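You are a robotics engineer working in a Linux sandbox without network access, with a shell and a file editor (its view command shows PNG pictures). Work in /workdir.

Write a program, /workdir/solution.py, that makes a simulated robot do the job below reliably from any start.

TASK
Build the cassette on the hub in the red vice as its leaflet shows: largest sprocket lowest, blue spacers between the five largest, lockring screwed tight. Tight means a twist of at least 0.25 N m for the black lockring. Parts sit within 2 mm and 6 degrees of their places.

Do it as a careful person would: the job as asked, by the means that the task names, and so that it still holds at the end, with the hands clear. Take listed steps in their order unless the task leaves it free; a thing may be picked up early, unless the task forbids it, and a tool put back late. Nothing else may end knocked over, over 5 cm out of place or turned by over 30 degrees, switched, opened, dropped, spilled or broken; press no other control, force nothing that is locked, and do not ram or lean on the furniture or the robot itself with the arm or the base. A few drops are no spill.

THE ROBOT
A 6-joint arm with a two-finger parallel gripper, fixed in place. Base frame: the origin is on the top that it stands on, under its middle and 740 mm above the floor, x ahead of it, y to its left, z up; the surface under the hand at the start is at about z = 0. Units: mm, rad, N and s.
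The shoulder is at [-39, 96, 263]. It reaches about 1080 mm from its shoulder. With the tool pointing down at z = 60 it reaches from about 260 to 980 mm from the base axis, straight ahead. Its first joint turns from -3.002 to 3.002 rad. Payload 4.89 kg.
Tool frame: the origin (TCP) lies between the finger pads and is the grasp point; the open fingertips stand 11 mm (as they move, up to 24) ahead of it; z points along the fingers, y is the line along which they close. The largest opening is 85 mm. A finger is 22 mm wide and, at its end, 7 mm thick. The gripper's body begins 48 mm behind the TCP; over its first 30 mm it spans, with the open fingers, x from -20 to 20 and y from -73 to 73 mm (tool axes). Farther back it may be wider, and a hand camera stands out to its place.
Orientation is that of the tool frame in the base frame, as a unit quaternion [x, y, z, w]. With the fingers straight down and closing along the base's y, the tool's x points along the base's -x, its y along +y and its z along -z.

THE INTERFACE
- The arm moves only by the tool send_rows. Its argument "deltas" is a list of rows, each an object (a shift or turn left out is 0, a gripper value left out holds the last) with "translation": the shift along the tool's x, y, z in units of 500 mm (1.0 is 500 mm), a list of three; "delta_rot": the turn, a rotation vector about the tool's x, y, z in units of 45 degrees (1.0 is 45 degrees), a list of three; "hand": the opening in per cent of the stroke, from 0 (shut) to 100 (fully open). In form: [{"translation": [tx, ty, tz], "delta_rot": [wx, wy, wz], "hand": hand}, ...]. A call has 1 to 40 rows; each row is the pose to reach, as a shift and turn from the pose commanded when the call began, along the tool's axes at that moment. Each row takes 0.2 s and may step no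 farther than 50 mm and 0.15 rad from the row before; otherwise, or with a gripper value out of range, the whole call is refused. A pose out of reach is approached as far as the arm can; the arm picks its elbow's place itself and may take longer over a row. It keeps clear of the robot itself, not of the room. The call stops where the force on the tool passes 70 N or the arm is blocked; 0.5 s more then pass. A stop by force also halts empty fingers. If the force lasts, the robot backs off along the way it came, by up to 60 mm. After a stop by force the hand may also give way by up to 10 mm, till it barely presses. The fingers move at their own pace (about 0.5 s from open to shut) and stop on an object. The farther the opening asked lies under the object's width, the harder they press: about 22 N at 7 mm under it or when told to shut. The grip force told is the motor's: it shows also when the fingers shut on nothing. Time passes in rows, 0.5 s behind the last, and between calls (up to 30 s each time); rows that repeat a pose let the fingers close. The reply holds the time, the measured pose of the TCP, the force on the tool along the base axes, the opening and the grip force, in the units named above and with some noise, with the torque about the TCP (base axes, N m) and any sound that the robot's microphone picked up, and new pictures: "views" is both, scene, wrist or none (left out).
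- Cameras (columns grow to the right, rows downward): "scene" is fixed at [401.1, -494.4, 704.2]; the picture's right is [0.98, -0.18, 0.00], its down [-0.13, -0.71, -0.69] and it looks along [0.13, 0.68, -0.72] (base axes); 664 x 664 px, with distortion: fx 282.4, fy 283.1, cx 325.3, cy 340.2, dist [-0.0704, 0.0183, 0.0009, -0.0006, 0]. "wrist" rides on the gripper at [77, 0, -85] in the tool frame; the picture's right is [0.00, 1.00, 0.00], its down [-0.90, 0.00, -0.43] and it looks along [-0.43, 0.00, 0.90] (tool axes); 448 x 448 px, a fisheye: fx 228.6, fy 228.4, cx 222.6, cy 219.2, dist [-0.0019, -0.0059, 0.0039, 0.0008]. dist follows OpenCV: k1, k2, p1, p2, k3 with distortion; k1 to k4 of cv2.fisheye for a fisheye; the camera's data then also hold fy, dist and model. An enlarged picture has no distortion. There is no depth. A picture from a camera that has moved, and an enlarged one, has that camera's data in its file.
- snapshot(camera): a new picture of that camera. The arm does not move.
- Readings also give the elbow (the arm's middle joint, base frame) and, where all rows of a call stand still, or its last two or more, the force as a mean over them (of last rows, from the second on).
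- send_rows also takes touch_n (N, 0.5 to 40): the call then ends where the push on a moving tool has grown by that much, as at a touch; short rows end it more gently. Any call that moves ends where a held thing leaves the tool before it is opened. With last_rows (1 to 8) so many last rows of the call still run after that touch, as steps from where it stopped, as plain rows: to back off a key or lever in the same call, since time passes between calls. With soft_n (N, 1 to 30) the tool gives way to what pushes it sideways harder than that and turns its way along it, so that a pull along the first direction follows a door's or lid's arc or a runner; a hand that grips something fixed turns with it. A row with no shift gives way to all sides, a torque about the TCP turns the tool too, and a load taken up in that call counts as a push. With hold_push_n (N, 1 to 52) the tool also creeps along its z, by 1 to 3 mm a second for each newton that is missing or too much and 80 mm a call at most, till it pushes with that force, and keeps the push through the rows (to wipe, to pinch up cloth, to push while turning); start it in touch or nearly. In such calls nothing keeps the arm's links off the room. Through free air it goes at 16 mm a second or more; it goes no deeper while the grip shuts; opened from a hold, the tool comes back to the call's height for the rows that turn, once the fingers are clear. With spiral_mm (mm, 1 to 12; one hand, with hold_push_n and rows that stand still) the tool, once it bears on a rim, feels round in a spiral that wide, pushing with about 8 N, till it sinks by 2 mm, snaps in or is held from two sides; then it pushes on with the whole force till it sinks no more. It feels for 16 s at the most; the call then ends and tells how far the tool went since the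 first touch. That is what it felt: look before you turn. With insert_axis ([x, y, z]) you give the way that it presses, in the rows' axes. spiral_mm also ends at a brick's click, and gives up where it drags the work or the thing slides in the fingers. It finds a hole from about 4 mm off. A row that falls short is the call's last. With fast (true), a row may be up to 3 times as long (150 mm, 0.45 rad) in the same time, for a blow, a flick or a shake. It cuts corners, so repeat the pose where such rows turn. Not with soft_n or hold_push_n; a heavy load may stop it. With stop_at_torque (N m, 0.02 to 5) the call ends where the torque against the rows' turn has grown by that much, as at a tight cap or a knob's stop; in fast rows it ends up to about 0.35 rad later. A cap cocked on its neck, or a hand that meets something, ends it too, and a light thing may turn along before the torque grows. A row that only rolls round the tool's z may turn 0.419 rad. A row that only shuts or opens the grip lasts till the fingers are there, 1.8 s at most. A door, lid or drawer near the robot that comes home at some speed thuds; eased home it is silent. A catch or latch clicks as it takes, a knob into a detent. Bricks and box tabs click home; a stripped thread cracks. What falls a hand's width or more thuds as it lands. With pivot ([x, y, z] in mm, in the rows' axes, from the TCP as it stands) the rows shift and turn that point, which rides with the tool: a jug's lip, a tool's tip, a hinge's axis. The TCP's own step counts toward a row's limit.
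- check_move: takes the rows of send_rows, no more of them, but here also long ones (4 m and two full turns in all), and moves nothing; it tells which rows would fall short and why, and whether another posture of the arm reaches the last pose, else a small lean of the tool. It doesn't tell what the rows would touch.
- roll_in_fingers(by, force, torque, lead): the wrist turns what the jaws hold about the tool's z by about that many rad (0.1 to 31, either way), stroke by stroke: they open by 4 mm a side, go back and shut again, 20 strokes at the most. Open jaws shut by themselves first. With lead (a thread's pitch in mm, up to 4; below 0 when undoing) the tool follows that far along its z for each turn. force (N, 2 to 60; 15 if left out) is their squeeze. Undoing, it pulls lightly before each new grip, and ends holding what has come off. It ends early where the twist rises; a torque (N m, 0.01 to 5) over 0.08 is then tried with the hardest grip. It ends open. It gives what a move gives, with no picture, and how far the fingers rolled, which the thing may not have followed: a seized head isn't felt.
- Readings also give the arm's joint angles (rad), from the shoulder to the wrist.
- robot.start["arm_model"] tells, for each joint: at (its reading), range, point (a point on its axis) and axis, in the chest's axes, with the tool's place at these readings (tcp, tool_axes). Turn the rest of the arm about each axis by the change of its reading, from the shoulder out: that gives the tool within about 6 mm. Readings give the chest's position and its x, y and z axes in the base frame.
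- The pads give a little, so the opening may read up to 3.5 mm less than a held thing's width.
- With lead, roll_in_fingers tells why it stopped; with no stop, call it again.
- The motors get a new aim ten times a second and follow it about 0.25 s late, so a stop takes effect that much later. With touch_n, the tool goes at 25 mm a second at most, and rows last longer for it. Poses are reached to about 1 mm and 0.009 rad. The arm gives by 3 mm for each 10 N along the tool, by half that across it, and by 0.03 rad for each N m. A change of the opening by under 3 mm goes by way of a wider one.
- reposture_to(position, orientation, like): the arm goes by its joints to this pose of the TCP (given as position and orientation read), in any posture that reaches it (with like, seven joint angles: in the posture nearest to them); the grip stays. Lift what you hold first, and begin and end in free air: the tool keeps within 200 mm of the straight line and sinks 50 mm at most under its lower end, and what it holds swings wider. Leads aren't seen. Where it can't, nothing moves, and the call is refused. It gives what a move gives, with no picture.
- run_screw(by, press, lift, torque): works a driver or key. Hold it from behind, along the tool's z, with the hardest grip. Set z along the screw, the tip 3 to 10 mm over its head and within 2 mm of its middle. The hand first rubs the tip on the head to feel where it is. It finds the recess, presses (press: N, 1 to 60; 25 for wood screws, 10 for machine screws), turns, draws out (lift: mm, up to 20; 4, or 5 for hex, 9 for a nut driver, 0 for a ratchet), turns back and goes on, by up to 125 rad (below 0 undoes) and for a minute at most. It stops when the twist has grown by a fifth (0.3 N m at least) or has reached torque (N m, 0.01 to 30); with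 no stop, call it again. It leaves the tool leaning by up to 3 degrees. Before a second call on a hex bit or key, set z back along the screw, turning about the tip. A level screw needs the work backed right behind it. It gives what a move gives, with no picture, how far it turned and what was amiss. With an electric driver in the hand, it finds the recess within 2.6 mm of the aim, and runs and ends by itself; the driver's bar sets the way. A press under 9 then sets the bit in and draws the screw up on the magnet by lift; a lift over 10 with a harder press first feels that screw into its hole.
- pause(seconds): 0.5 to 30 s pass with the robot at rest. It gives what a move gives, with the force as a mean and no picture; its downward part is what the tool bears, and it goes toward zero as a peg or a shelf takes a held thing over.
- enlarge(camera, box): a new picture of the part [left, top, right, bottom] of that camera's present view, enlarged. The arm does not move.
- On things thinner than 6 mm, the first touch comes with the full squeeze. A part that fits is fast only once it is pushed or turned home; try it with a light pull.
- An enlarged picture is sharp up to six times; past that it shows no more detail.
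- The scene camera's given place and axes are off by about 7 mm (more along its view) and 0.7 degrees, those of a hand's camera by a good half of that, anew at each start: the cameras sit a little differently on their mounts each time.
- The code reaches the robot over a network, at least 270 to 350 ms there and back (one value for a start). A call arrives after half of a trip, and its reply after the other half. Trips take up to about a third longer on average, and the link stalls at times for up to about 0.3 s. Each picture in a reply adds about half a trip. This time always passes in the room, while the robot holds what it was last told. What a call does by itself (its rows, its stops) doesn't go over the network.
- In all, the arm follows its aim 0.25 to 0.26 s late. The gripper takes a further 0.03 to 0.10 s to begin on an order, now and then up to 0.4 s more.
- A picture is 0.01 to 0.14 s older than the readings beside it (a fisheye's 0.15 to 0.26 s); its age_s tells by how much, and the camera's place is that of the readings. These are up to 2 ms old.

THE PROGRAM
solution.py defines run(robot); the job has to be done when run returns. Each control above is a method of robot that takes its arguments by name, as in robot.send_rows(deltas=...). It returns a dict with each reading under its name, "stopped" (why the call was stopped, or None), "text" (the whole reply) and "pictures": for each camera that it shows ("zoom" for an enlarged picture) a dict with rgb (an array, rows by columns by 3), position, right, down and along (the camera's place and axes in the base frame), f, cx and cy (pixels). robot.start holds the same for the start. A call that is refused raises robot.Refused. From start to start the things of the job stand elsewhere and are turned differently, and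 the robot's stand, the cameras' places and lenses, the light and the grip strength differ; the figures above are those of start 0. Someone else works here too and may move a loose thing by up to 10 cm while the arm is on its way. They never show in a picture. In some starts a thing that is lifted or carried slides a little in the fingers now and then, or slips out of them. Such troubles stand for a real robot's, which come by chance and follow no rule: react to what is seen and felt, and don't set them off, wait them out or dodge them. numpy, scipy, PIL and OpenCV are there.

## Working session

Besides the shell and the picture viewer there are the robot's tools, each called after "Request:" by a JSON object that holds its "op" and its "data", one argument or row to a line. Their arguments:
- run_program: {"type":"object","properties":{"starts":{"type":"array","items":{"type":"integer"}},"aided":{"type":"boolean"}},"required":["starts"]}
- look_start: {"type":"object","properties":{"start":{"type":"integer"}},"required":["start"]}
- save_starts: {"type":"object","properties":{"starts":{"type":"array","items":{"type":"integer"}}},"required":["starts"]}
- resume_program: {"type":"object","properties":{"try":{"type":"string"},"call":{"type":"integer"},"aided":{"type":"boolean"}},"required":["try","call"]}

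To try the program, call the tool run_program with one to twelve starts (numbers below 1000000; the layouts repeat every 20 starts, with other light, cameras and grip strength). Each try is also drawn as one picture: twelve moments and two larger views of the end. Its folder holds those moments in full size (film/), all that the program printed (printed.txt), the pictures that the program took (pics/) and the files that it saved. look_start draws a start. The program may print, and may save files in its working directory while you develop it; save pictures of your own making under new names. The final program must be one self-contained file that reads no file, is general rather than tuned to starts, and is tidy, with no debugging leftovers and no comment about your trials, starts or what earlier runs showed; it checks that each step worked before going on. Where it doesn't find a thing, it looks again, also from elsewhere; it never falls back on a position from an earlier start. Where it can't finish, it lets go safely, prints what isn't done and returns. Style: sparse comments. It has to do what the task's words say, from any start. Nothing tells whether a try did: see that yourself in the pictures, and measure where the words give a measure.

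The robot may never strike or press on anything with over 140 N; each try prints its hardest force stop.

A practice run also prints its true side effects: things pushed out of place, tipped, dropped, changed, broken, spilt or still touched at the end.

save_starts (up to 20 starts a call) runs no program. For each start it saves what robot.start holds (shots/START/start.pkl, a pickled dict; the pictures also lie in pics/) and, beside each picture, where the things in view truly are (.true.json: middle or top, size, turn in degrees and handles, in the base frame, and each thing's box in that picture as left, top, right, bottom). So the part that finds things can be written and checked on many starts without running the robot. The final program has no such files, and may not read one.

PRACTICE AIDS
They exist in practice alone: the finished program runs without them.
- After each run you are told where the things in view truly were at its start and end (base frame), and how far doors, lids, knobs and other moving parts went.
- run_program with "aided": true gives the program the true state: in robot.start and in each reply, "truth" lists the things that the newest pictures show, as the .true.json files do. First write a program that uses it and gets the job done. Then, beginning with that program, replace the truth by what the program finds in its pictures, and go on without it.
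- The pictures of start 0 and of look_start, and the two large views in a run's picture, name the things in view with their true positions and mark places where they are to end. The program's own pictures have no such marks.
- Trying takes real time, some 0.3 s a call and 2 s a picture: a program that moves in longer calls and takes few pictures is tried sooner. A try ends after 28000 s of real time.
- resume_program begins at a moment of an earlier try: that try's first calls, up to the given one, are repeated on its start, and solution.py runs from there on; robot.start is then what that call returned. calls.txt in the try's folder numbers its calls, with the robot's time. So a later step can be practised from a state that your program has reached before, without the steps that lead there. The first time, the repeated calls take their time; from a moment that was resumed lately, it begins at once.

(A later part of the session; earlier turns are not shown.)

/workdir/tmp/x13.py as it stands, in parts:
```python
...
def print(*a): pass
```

View /workdir/tmp/a.png

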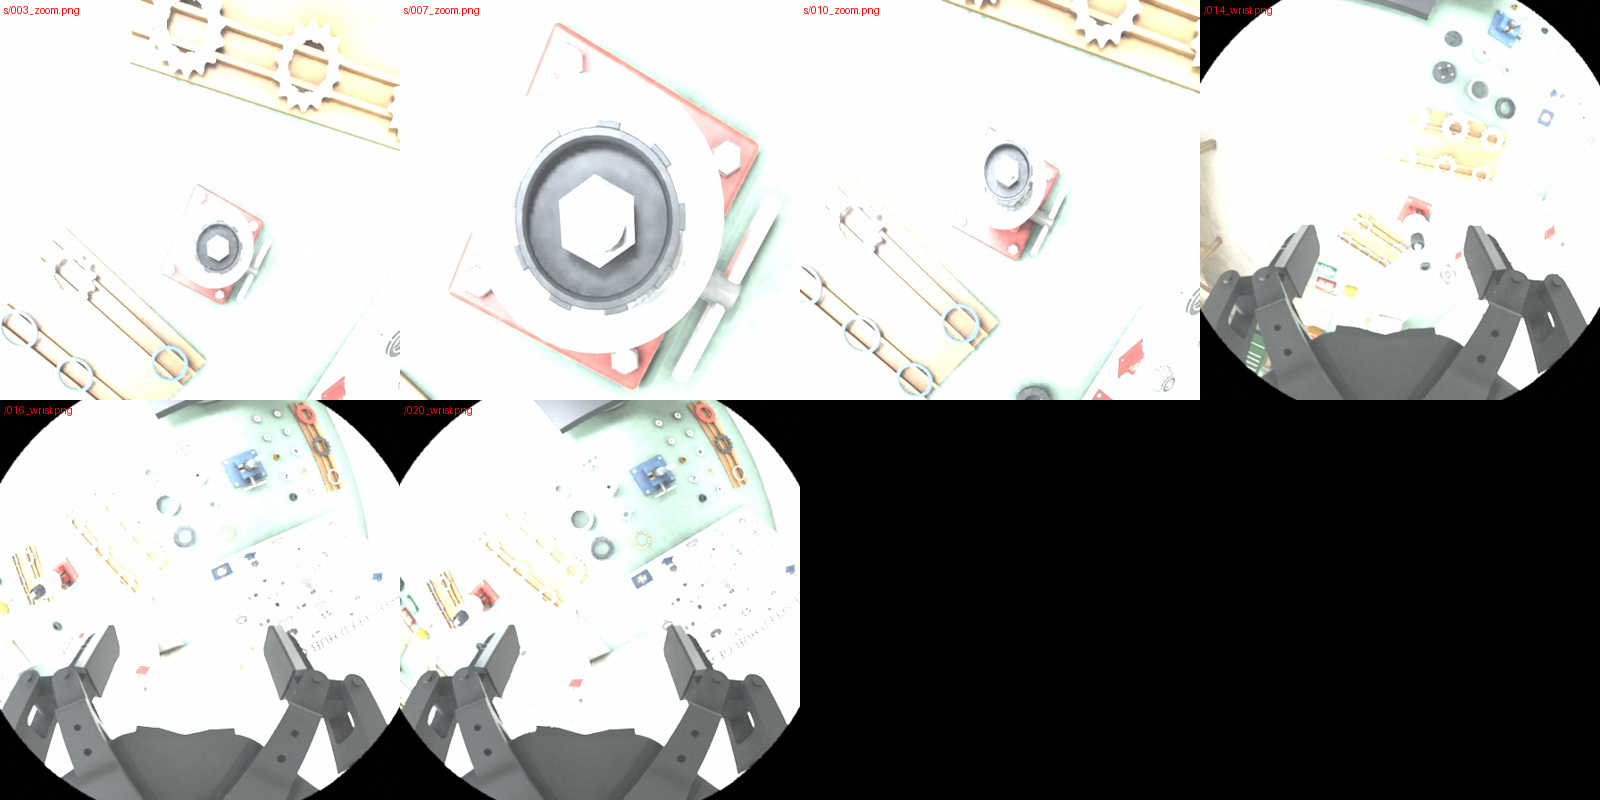

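```bash
cd /workdir && sed -n 10,513p src/a_vision.py
```

```text
UP = np.array([0.0, 0.0, 1.0])
DOWN = np.diag([-1.0, 1.0, -1.0])
SPLINE = math.tau / 9

# The hub, with heights from the top of its splines.
HUB_HEIGHT, SEAT, AXLE_TOP = 147.0, -29.4, 13.0
RAIL_TOP = 13.6
VICE = [(0, 41, 34, 12), (0, 24, 26, 42), (40, 33, 12, 34)]  # bolts, jaws and handle: middle's y, half sizes, height
THREAD_PITCH, LOCKRING_HOME = 1.05, 8.8
TOOTH = [1.0, 0.96, 0.6, 0.12, -0.69, -1.42, -2.08, -2.6, -3.12, -3.52, -3.68, -3.83, -3.9]
BENCH_TINT = np.array([-0.115, -0.12])


def wrap(angle, period=math.tau):
    return (angle + period / 2) % period - period / 2


def turn(axis, angle):
    return Rot.from_euler(axis, angle).as_matrix()


def heading(angle):
    return np.array([math.cos(angle), math.sin(angle), 0.0])


def azimuth(v):
    return math.atan2(v[1], v[0])


def apart(a, b):
    return math.hypot(a[0] - b[0], a[1] - b[1])


@dataclass
class Pose:
    p: np.ndarray
    R: np.ndarray

    def __mul__(self, other):
        return Pose(self.p + self.R @ other.p, self.R @ other.R)

    def inverse(self):
        return Pose(-self.R.T @ self.p, self.R.T)

    def shifted(self, by):
        return Pose(self.p + by, self.R)

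    def nudged(self, x):
        return Pose(self.p + x[:3], Rot.from_rotvec(x[3:6]).as_matrix() @ self.R)

    @property
    def yaw(self):
        return azimuth(self.R[:, 1]) - math.pi / 2

    @property
    def tilt(self):
        return math.acos(min(1.0, abs(self.R[2, 2])))

    @property
    def tilted(self):
        return self.tilt > 0.07

    @property
    def normal(self):
        return self.R[:, 2] if self.tilted else UP


def level(p, yaw=0.0):
    return Pose(np.array(p, float), turn('z', yaw))


def hand_down(p, yaw):
    return Pose(np.array(p, float), turn('z', yaw) @ DOWN)


# ---------------------------------------------------------------- shapes
# An outline has a row per point: place, tangent, and the depth of the wall whose foot is seen instead.

def outline(radius, angles, z=0.0, hole=False, wall=0.0):
    def at(t):
        r = radius(t) if callable(radius) else radius
        return np.stack([r * np.cos(t), r * np.sin(t), np.full_like(t, z)], -1)
    tangent = at(angles + 0.004) - at(angles - 0.004)
    tangent /= np.linalg.norm(tangent, axis=1, keepdims=True) * (-1 if hole else 1)
    return np.column_stack([at(angles), tangent, np.full(len(angles), wall)])


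def around(n):
    return (np.arange(n) + 0.5) * math.tau / n


def spline_outline(outer, inner, half_deg, hole=False):
    k = np.arange(9)[:, None] * 40.0
    rows = [outline(outer, np.radians(k + np.linspace(2 - half_deg, half_deg - 2, 5)).ravel(), hole=hole),
            outline(inner, np.radians(k + np.linspace(half_deg + 2, 38 - half_deg, 5)).ravel(), hole=hole)]
    for side in (-1, 1):
        radial = np.array([heading(t) for t in np.radians(k + side * half_deg).ravel()])
        for r in (0.35 * outer + 0.65 * inner, 0.65 * outer + 0.35 * inner):
            rows.append(np.column_stack([radial * r, radial * (side if hole else -side), np.zeros(9)]))
    return np.vstack(rows)


@dataclass(frozen=True, eq=False)
class Kind:
    """A kind of part; its origin is the middle of its top face."""
    name: str
    colour: str
    teeth: int
    radius: float
    bore: float
    height: float
    bite: float  # how far the fingertips reach below the top face
    edges: np.ndarray

    @property
    def width(self):
        return 2 * self.radius * (math.cos(math.pi / self.teeth) if self.teeth else 1)

    @property
    def rim(self):
        return self.edges[np.hypot(self.edges[:, 0], self.edges[:, 1]) > self.bore + 1.5]

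    @property
    def number(self):
        """How far from its middle a sprocket's number is printed."""
        return 12.5 + 0.55 * self.teeth

    @property
    def rest(self):
        return self.height + (0 if self.colour == 'black' else RAIL_TOP)


def sprocket(teeth, height, bite):
    pitch = 6.35 / math.sin(math.pi / teeth)

    def radius(t):
        return pitch + np.interp(np.abs((t * teeth / math.tau) % 1 - 0.5) * 24, np.arange(13), TOOTH)
    edges = np.vstack([outline(radius, around(teeth * 12)), spline_outline(17.42, 16.28, 12, hole=True)])
    return Kind(f'{teeth}-tooth sprocket', 'grey', teeth, pitch + 1, 16.8, height, bite, edges)


def face_down(kind, plate, collar):
    """The shape of a part that lies on its face, with the collar of its underside uppermost."""
    edges, rise = kind.edges.copy(), kind.height - plate
    edges[np.hypot(edges[:, 0], edges[:, 1]) < kind.bore + 1.5, 2] = rise
    return replace(kind, height=plate, edges=np.vstack([edges, outline(collar, around(120), rise, wall=rise)]))


SPACER = Kind('spacer', 'blue', 0, 20.78, 17.6, 3.15, 8.0,
              np.vstack([outline(20.78, around(120), wall=3.15), outline(17.6, around(80), hole=True, wall=3.15)]))
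LOCKRING = Kind('lockring', 'black', 0, 20.4, 11.1, 13.0, 8.0,
                np.vstack([outline(lambda t: 20.25 + 0.22 * np.cos(24 * t), around(168), wall=7.6),
                           outline(11.12, around(60), hole=True, wall=np.nan)]))
STACK = [sprocket(18, 1.85, 8.0), SPACER, sprocket(17, 1.85, 8.0), SPACER, sprocket(16, 1.85, 8.0), SPACER,
         sprocket(15, 1.85, 8.0), SPACER, sprocket(14, 1.85, 8.0), sprocket(13, 5.0, 8.0), sprocket(12, 5.0, 6.8)]
FACE_DOWN = {LOCKRING: face_down(LOCKRING, 7.6, 13.2), **{kind: face_down(kind, 1.85, 20.4) for kind in STACK[-2:]}}
KINDS = list(dict.fromkeys(STACK)) + [LOCKRING]  #D
HUB_EDGES = np.vstack([spline_outline(17.08, 16.02, 8), outline(28.9, around(90), z=-34.4)])


# ---------------------------------------------------------------- pictures

def project(pic, points):
    d = np.asarray(points, float) - pic['position']
    x, y, z = d @ pic['right'], d @ pic['down'], d @ pic['along']
    k = pic.get('dist')
    if pic.get('model') == 'fisheye':
        r = np.hypot(x, y) + 1e-12
        t = np.arctan2(r, z)
        s = t * (1 + k[0] * t ** 2 + k[1] * t ** 4 + k[2] * t ** 6 + k[3] * t ** 8) / r
        u, v = x * s, y * s
    else:
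        u, v = x / np.maximum(z, 1), y / np.maximum(z, 1)
        if k is not None:
            r2 = u * u + v * v
            s = 1 + k[0] * r2 + k[1] * r2 ** 2 + k[4] * r2 ** 3
            u, v = (u * s + 2 * k[2] * u * v + k[3] * (r2 + 2 * u * u),
                    v * s + k[2] * (r2 + 2 * v * v) + 2 * k[3] * u * v)
    return np.stack([pic['cx'] + pic['f'] * u, pic['cy'] + pic.get('fy', pic['f']) * v], -1)


def seen_from(pic, camera):
    return dict(pic, position=camera.p, right=camera.R[:, 0], down=camera.R[:, 1], along=camera.R[:, 2])


def camera_of(pic):
    axes = np.array([pic['right'], pic['down'], pic['along']]).T
    return Pose(np.array(pic['position'], float), Rot.from_matrix(axes).as_matrix())


def pixels(pic, uv):
    uv = uv.clip(-9, 9999).astype(np.float32)
    return cv2.remap(pic['rgb'].astype(np.float32), uv[..., 0], uv[..., 1], cv2.INTER_LINEAR,
                     borderMode=cv2.BORDER_REPLICATE)


def in_view(pic, uv, margin=0):
    h, w = pic['rgb'].shape[:2]
    return (uv.min(-1) > margin) & (uv[..., 0] < w - 1 - margin) & (uv[..., 1] < h - 1 - margin)


def sample(pic, points):
    uv = project(pic, points)
    d = points - pic['position']
    return pixels(pic, uv), in_view(pic, uv) & (d @ pic['along'] > 0.5 * np.linalg.norm(d, axis=-1))


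def grid(plane, half, step):
    g = np.arange(-round(half / step), round(half / step) + 1) * step
    return plane.p + g[None, :, None] * plane.R[:, 0] + g[:, None, None] * plane.R[:, 1]


def disc(radius):
    return cv2.getStructuringElement(cv2.MORPH_ELLIPSE, (2 * radius + 1, 2 * radius + 1))


def chroma(rgb):
    log = np.log(rgb + 6.0)
    return log[..., [0, 2]] - log[..., [1]]


def white_point(rgb, ok):
    """The camera's colour cast, taken from the green bench."""
    c = chroma(rgb)
    bench = ok & (c[..., 0] < -0.04) & (c.sum(-1) < -0.13) & (rgb[..., 1] > 40)
    return np.median(c[bench], axis=0) - BENCH_TINT if bench.sum() > 200 else np.zeros(2)


def colours(rgb, ok, white):
    """How much each pixel looks like each material, from 0 to 1."""
    def ramp(x, zero, one):
        return np.clip((x - zero) / (one - zero), 0, 1)
    a, b = np.moveaxis(chroma(rgb) - white, -1, 0)
    green, warm, light = -(a + b) / 2, (a - b) / 2, rgb.mean(-1)
    bench = (green > 0.06) & (np.abs(warm) < 0.09)
    wood = (a > 0.1) & (b < -0.75 * a)
    ground = ok & (bench | wood)
    light = light / (np.median(light[ground]) if ground.sum() > 50 else 110.0)
    plain = ramp(np.abs(warm), 0.14, 0.08)
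    maps = dict(bench=bench, wood=wood, red=(a > 0.22) & (b > -0.42 * a),
                grey=plain * ramp(green, 0.085, 0.04) * ramp(light, 0.55, 0.75),
                paper=plain * ramp(green, 0.085, 0.04) * ramp(light, 1.0, 1.2),
                blue=ramp(-warm, 0.03, 0.13),
                black=plain * ramp(green, 0.11, 0.06) * ramp(light, 1.5, 0.65))
    return {name: (m * ok).astype(np.float32) for name, m in maps.items()}


def polar(radius, step):
    n = int(radius / step)
    y, x = np.mgrid[-n:n + 1, -n:n + 1] * step
    return np.hypot(x, y), np.arctan2(y, x)


def correlate(image, kernel):
    return cv2.filter2D(image.astype(np.float32), -1, kernel.astype(np.float32), borderType=cv2.BORDER_CONSTANT)


def band_mean(image, step, inner, outer):
    r, _ = polar(outer, step)
    band = (r >= inner) & (r <= outer)
    return correlate(image, band / band.sum())


def teeth_score(image, step, kind):
    """How much of the pattern round each point repeats as often as this sprocket's teeth."""
    r, t = polar(kind.radius, step)
    band = np.clip(2 - abs(r - kind.radius + 2.5), 0, 1)
    band /= band.sum()
    wave = band * np.exp(1j * kind.teeth * t)
    wave -= band * wave.sum()
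    power = (correlate(image, wave.real) ** 2 + correlate(image, wave.imag) ** 2).sum(-1)
    spread = correlate((image ** 2).sum(-1), band) - (correlate(image, band) ** 2).sum(-1)
    return np.sqrt(2 * power / (spread.clip(0) + 0.15))


def circle_score(image, step, radius):
    """How well the edges at this distance from each point run round it."""
    image = cv2.GaussianBlur(image, (0, 0), 0.6 / step)
    slope = (cv2.Sobel(image, -1, 1, 0) + 1j * cv2.Sobel(image, -1, 0, 1)) / (8 * step)
    run = (slope ** 2).sum(-1) / ((abs(slope) ** 2).sum(-1) + 0.03)
    r, t = polar(radius + 2, step)
    band = np.exp(-0.5 * ((r - radius) / 0.6) ** 2)
    band /= band.sum()
    return correlate(run.real, band * np.cos(2 * t)) + correlate(run.imag, band * np.sin(2 * t))


def part_score(rgb, maps, step, kind):
    """Near 1 where a part of this kind lies centred."""
    image = np.sqrt(rgb + 4)
    if kind.teeth:
        return teeth_score(image, step, kind)
    like = maps[kind.colour]
    ring = (band_mean(like, step, kind.bore + 0.5, kind.radius - 0.5)
            - 0.6 * band_mean(like, step, kind.radius + 1.5, kind.radius + 7)
            - 0.3 * band_mean(like, step, 0.3 * kind.bore, kind.bore - 2.5))
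    circles = np.minimum(circle_score(image, step, kind.radius), circle_score(image, step, kind.bore))
    return np.sqrt(ring.clip(0) * circles.clip(0.05))


def plate_score(maps, step, kind):
    """Near 1 where a grey plate with a bore lies, even so aslant that its teeth don't show their rhythm."""
    bands = ((19, kind.radius - 5), (0, 11), (kind.radius + 6, kind.radius + 12))
    face, bore, beside = (band_mean(maps['grey'], step, *band) for band in bands)
    return face - bore - beside


def peaks(score, points, spacing, floor, count):
    score, found = score.copy(), []
    while len(found) < count and score.max() > floor:
        at = points[np.unravel_index(score.argmax(), score.shape)]
        found.append((float(score.max()), at))
        score[np.linalg.norm(points - at, axis=-1) < spacing] = floor
    return found


def vice_guesses(pic):
    """Red things on the bench, the ones between wooden trays first."""
    points = grid(level([0, 0, 15]), 1000, 4)
    rgb, ok = sample(pic, points)
    r = np.hypot(points[..., 0], points[..., 1])
    ok &= (r > 250) & (r < 1000)
    c = colours(rgb, ok, white_point(rgb, ok))
    red, bench, wood = (cv2.blur(c[m], (n, n)) for m, n in (('red', 21), ('bench', 51), ('wood', 91)))
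    found = []
    for score, at in peaks(np.sqrt(red.clip(0)) * bench * (0.02 + wood), points, 120, 2e-3, 3):
        near = (c['red'] > 0) & (np.linalg.norm(points - at, axis=-1) < 80)
        found.append((score, points[near].mean(0)))
    return found


def hub_top(pic, near, search):
    """The black body inside its bright flange."""
    points = grid(level(near), search + 22, 0.5)
    rgb, ok = sample(pic, points)
    light = np.log(rgb.mean(-1) + 5)
    contrast = np.minimum(band_mean(light, 0.5, 17.5, 21), band_mean(light, 0.5, 0, 5))
    contrast = (contrast - band_mean(light, 0.5, 10, 15.5)) * (band_mean(ok.astype(np.float32), 0.5, 0, 21) > 0.99)
    found = peaks(contrast, points, 30, 0.3, 1)
    return found[0][1] if found else None


def vice_angle(pic, hub, white):
    """The direction of the vice's base plate, to a quarter turn."""
    points = grid(level([hub[0], hub[1], 5]), 70, 0.5)
    red = cv2.morphologyEx(colours(*sample(pic, points), white)['red'], cv2.MORPH_OPEN, disc(2)) > 0
    if red.sum() < 400:
        return None
    return math.radians(cv2.minAreaRect(points[red][:, :2].astype(np.float32))[2])


# ---------------------------------------------------------------- outline fitting

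def placed(edges, pose):
    return edges[:, :3] @ pose.R.T + pose.p


def find_edges(pic, edges, pose, reach):
    """The outline's points in view, the picture's edges nearest to them, and the edges' normals."""
    edges = edges.copy()
    eye = pose.R.T @ (pic['position'] - pose.p) - edges[:, :3]
    facing = eye[:, 0] * edges[:, 4] - eye[:, 1] * edges[:, 3] > 0
    edges[facing, 2] -= edges[facing, 6]
    edges = edges[np.isfinite(edges[:, 2])]
    points = placed(edges, pose)
    uv = project(pic, points)
    t = project(pic, points + 0.1 * edges[:, 3:6] @ pose.R.T) - uv
    normal = np.stack([t[:, 1], -t[:, 0]], -1) / np.linalg.norm(t, axis=1, keepdims=True).clip(1e-9)
    s = np.arange(-reach - 3, reach + 3.1, 0.5)
    slope = ndi.gaussian_filter1d(np.sqrt(pixels(pic, uv[:, None] + normal[:, None] * s[:, None]) + 4), 1.6, 1, 1)
    light = slope.mean(-1)
    strength = np.sqrt(light ** 2 + 3 * ((slope - light[..., None]) ** 2).sum(-1))
    peak = strength * (strength >= ndi.maximum_filter1d(strength, 3, 1)) * (np.abs(s) <= reach)
    k = (peak * np.exp(-0.5 * (s / reach) ** 2)).argmax(1).clip(1, len(s) - 2)
    i = np.arange(len(k))
    a, b, c = strength[i, k - 1], strength[i, k], strength[i, k + 1]
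    offset = s[k] + 0.25 * (a - c) / np.minimum(a - 2 * b + c, -1e-6)
    ok = (peak[i, k] > 0.05) & in_view(pic, uv, 3)
    return edges[ok], (uv + normal * offset[:, None])[ok], normal[ok], len(edges)


def misfit(pic, pose, match):
    edges, found, normal, _ = match
    return ((project(pic, placed(edges, pose)) - found) * normal).sum(1)


def fit(pic, edges, pose, reaches=(10, 7, 4, 3, 2), free=(0, 1, 2, 3, 4, 5)):
    """The pose that lays an outline on the picture, and the share of the outline that then lies on edges."""
    free = list(free)
    scale = np.array([1, 1, 1, 0.04, 0.04, 0.04])[free]

    def moved(x):
        step = np.zeros(6)
        step[free] = x * scale
        return pose.nudged(step)
    for reach in reaches:
        match = find_edges(pic, edges, pose, reach) if len(edges) >= 25 else [[]]
        if len(match[0]) < 25:
            return pose, 0.0
        pose = moved(least_squares(lambda x: np.r_[misfit(pic, moved(x), match), 0.05 * x], np.zeros(len(free)),
                                   loss='cauchy', f_scale=reach / 5, max_nfev=8).x)
    return pose, float((np.abs(misfit(pic, pose, match)) < 0.8).sum() / match[3])


def tooth_phase(pic, kind, plane):
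    """The turn about the plane's axis at which a sprocket has a gap or a tooth."""
    t = around(720)
    r = (kind.radius - np.linspace(0.5, 4.5, 7))[:, None, None]
    points = plane.p + r * (np.cos(t)[:, None] * plane.R[:, 0] + np.sin(t)[:, None] * plane.R[:, 1])
    wave = np.exp(1j * kind.teeth * t) @ np.sqrt(sample(pic, points)[0] + 4).mean(0)
    return np.angle((wave ** 2).sum()) / (2 * kind.teeth)


def index_sprocket(pic, kind, pose):
    """Of the turns that lay the teeth alike, the one that also fits the lugs and the printed number."""
    def score(p):
        bore = kind.edges[kind.teeth * 12:]
        lugs = (np.abs(misfit(pic, p, find_edges(pic, bore, p, 3))) < 1.2).sum() / len(bore)
        patch = grid(p * level([0, -kind.number, 0]), 1.6, 0.2)
        light = np.log(sample(pic, patch)[0].mean(-1) + 5)
        return lugs + 0.5 * min(light.std(), 0.25)
    return max((pose * level([0, 0, 0], k * math.tau / kind.teeth) for k in range(kind.teeth)), key=score)


def best(fits):
    return max(fits, key=lambda found: found[1])


def fit_sprocket(pic, kind, guess):
    phase = tooth_phase(pic, kind, guess)
    pose, quality = best(fit(pic, kind.rim, guess * level([0, 0, 0], phase + t), (14, 10, 7, 4, 3))
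                         for t in (0, math.pi / kind.teeth))
    if quality < 0.3:
        return pose, 0.0
    return fit(pic, kind.edges, index_sprocket(pic, kind, pose), (3, 2))


def fit_ring(pic, kind, guess):
    starts = [fit(pic, kind.edges, guess, reaches, free)[0]
              for reaches, free in (((8, 5), (0, 1)), ((12, 8, 5), (0, 1, 2)), ((16, 12, 8, 5), (0, 1, 2, 3, 4)))]
    turns = (0.0, 0.087, 0.175) if kind is not SPACER else (0.0,)
    return best(fit(pic, kind.edges, pose * level([0, 0, 0], t), (4, 3, 2)) for pose in starts for t in turns)


def match_part(pic, kind, plane, white, search):
    """Finds a part near a plane's origin and about level with it: its pose and how well it fits."""
    points = grid(plane, kind.radius + search + 8, 0.5)
    rgb, ok = sample(pic, points)
    score = part_score(rgb, colours(rgb, ok, white), 0.5, kind) * (np.linalg.norm(points - plane.p, axis=-1) <= search)
    found = plane, 0.0
    for _, centre in peaks(score, points, 3, 0.1, 3):
        if found[1] < 0.7:
            found = best([found, (fit_sprocket if kind.teeth else fit_ring)(pic, kind, Pose(centre, plane.R))])
    return found


def ink(pic, kind, pose):
    """How much darker than the steel beside them the darkest fine strokes on a sprocket's face are."""
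    points = np.array([placed(outline(kind.number + r, around(720)), pose) for r in np.linspace(-1.2, 1.2, 7)])
    light = ndi.uniform_filter1d(np.log(sample(pic, points)[0].mean(-1) + 5), 3, 1, mode='wrap')
    strokes = (ndi.grey_closing(light, (1, 21), mode='wrap') - light).mean(0)
    strokes = ndi.uniform_filter1d(strokes, 15, mode='wrap')
    return float(strokes.max() - np.median(strokes))


def upside_down(pic, kind, pose):
    """Whether a part shows its collar or, if it is a plain sprocket, shows no number."""
    if kind in FACE_DOWN:
        collar = FACE_DOWN[kind].edges[len(kind.edges):]
        share = max(fit(pic, collar, pose.shifted(z * pose.normal), (3, 2), (0, 1, 2))[1] for z in (-1, 0, 1))
        dbg("  collar", share)  #D
        return share > 0.45
    if kind.teeth: dbg('  ink', ink(pic, kind, pose))  #D
    return kind is not SPACER and ink(pic, kind, pose) < 0.1


def rail_direction(pic, pose, kind, white):
    """Which way the tray's rails run under a part; None where there are none."""
    points = grid(level([pose.p[0], pose.p[1], RAIL_TOP]), kind.radius + 18, 0.5)
    rgb, ok = sample(pic, points)
    wood = cv2.erode(colours(rgb, ok, white)['wood'], disc(4)) > 0
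    if wood.mean() < 0.1:
        return None
    light = cv2.GaussianBlur(np.log(rgb.mean(-1) + 5), (0, 0), 1)
    slope = cv2.Sobel(light, -1, 1, 0) + 1j * cv2.Sobel(light, -1, 0, 1)
    across = np.angle((slope[wood] ** 2).sum()) / 2
    aside = np.average((points[wood] - pose.p) @ heading(across), weights=abs(slope[wood]) ** 2 + 1e-9)
    dbg('  aside', aside)  #D
    return across + math.pi / 2 if abs(aside) < 16 else None


def calibrate(views, hub, mount):
    """The hub's pose and the camera's true mount, from (picture, tool pose, matched edges) of several views."""
    def poses(x):
        return hub.nudged(np.r_[x[:3], 0, 0, x[3]]), mount.nudged(x[4:10])

    def residuals(x):
        h, m = poses(x)
        jitter = x[10:].reshape(-1, 3)
        rows = [misfit(seen_from(pic, (tool * m).shifted(j)), h, match) for (pic, tool, match), j in zip(views, jitter)]
        return np.concatenate(rows + [x[4:7] / 8, x[7:10] / 0.014, x[10:] / 0.3])
    scale = np.r_[1, 1, 1, 0.02, 1, 1, 1, 0.01, 0.01, 0.01, np.full(3 * len(views), 0.3)]
    x = least_squares(residuals, np.zeros(len(scale)), x_scale=scale, max_nfev=30).x
    return *poses(x), float(np.abs(x[10:]).max())
```

```bash
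cd /workdir && python3 - <<'E'
import glob, os, numpy as np
from PIL import Image
rows=[]
ran={int(d.split('start')[-1]) for d in glob.glob('runs/*_start*')}
fs={int(f.split('/')[1]):f for f in glob.glob('shots/*/pics/000_wrist.png')}
for d in glob.glob('runs/*_start*/pics/000_wrist.png'):
    fs.setdefault(int(d.split('start')[1].split('/')[0]), d)
for s,f in fs.items():
    a=np.asarray(Image.open(f).convert('RGB'))[40:250,100:350].astype(float)
    rows.append((s,(a.max(-1)>=250).mean(),np.median(a.mean(-1))))
print(len(rows))
print('brightest'); [print(s,round(x,2),int(m),s in ran) for s,x,m in sorted(rows,key=lambda r:-r[2])[:10]]
print('most clipped'); [print(s,round(x,2),int(m),s in ran) for s,x,m in sorted(rows,key=lambda r:-r[1])[:6]]
print('darkest'); [print(s,round(x,2),int(m),s in ran) for s,x,m in sorted(rows,key=lambda r:r[2])[:10]]
E
```

```text
193
brightest
7 0.87 253 True
1012 0.04 187 True
1013 0.02 185 True
13 0.02 181 True
2003 0.05 179 True
1001 0.01 179 True
18 0.16 175 False
4 0.0 169 True
76 0.04 168 False
4034 0.0 165 True
most clipped
7 0.87 253 True
18 0.16 175 False
4017 0.11 148 True
123 0.06 156 True
85 0.06 142 False
35 0.05 139 False
darkest
105 0.0 84 False
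1017 0.0 89 True
4018 0.0 96 True
108 0.0 97 False
1015 0.0 97 True
4012 0.0 100 True
40 0.0 101 False
1010 0.0 103 True
5003 0.0 104 True
5006 0.01 104 True
```

```bash
cd /workdir; cmp solution.py tmp/clean_049.py
```

```text
(no output)
```

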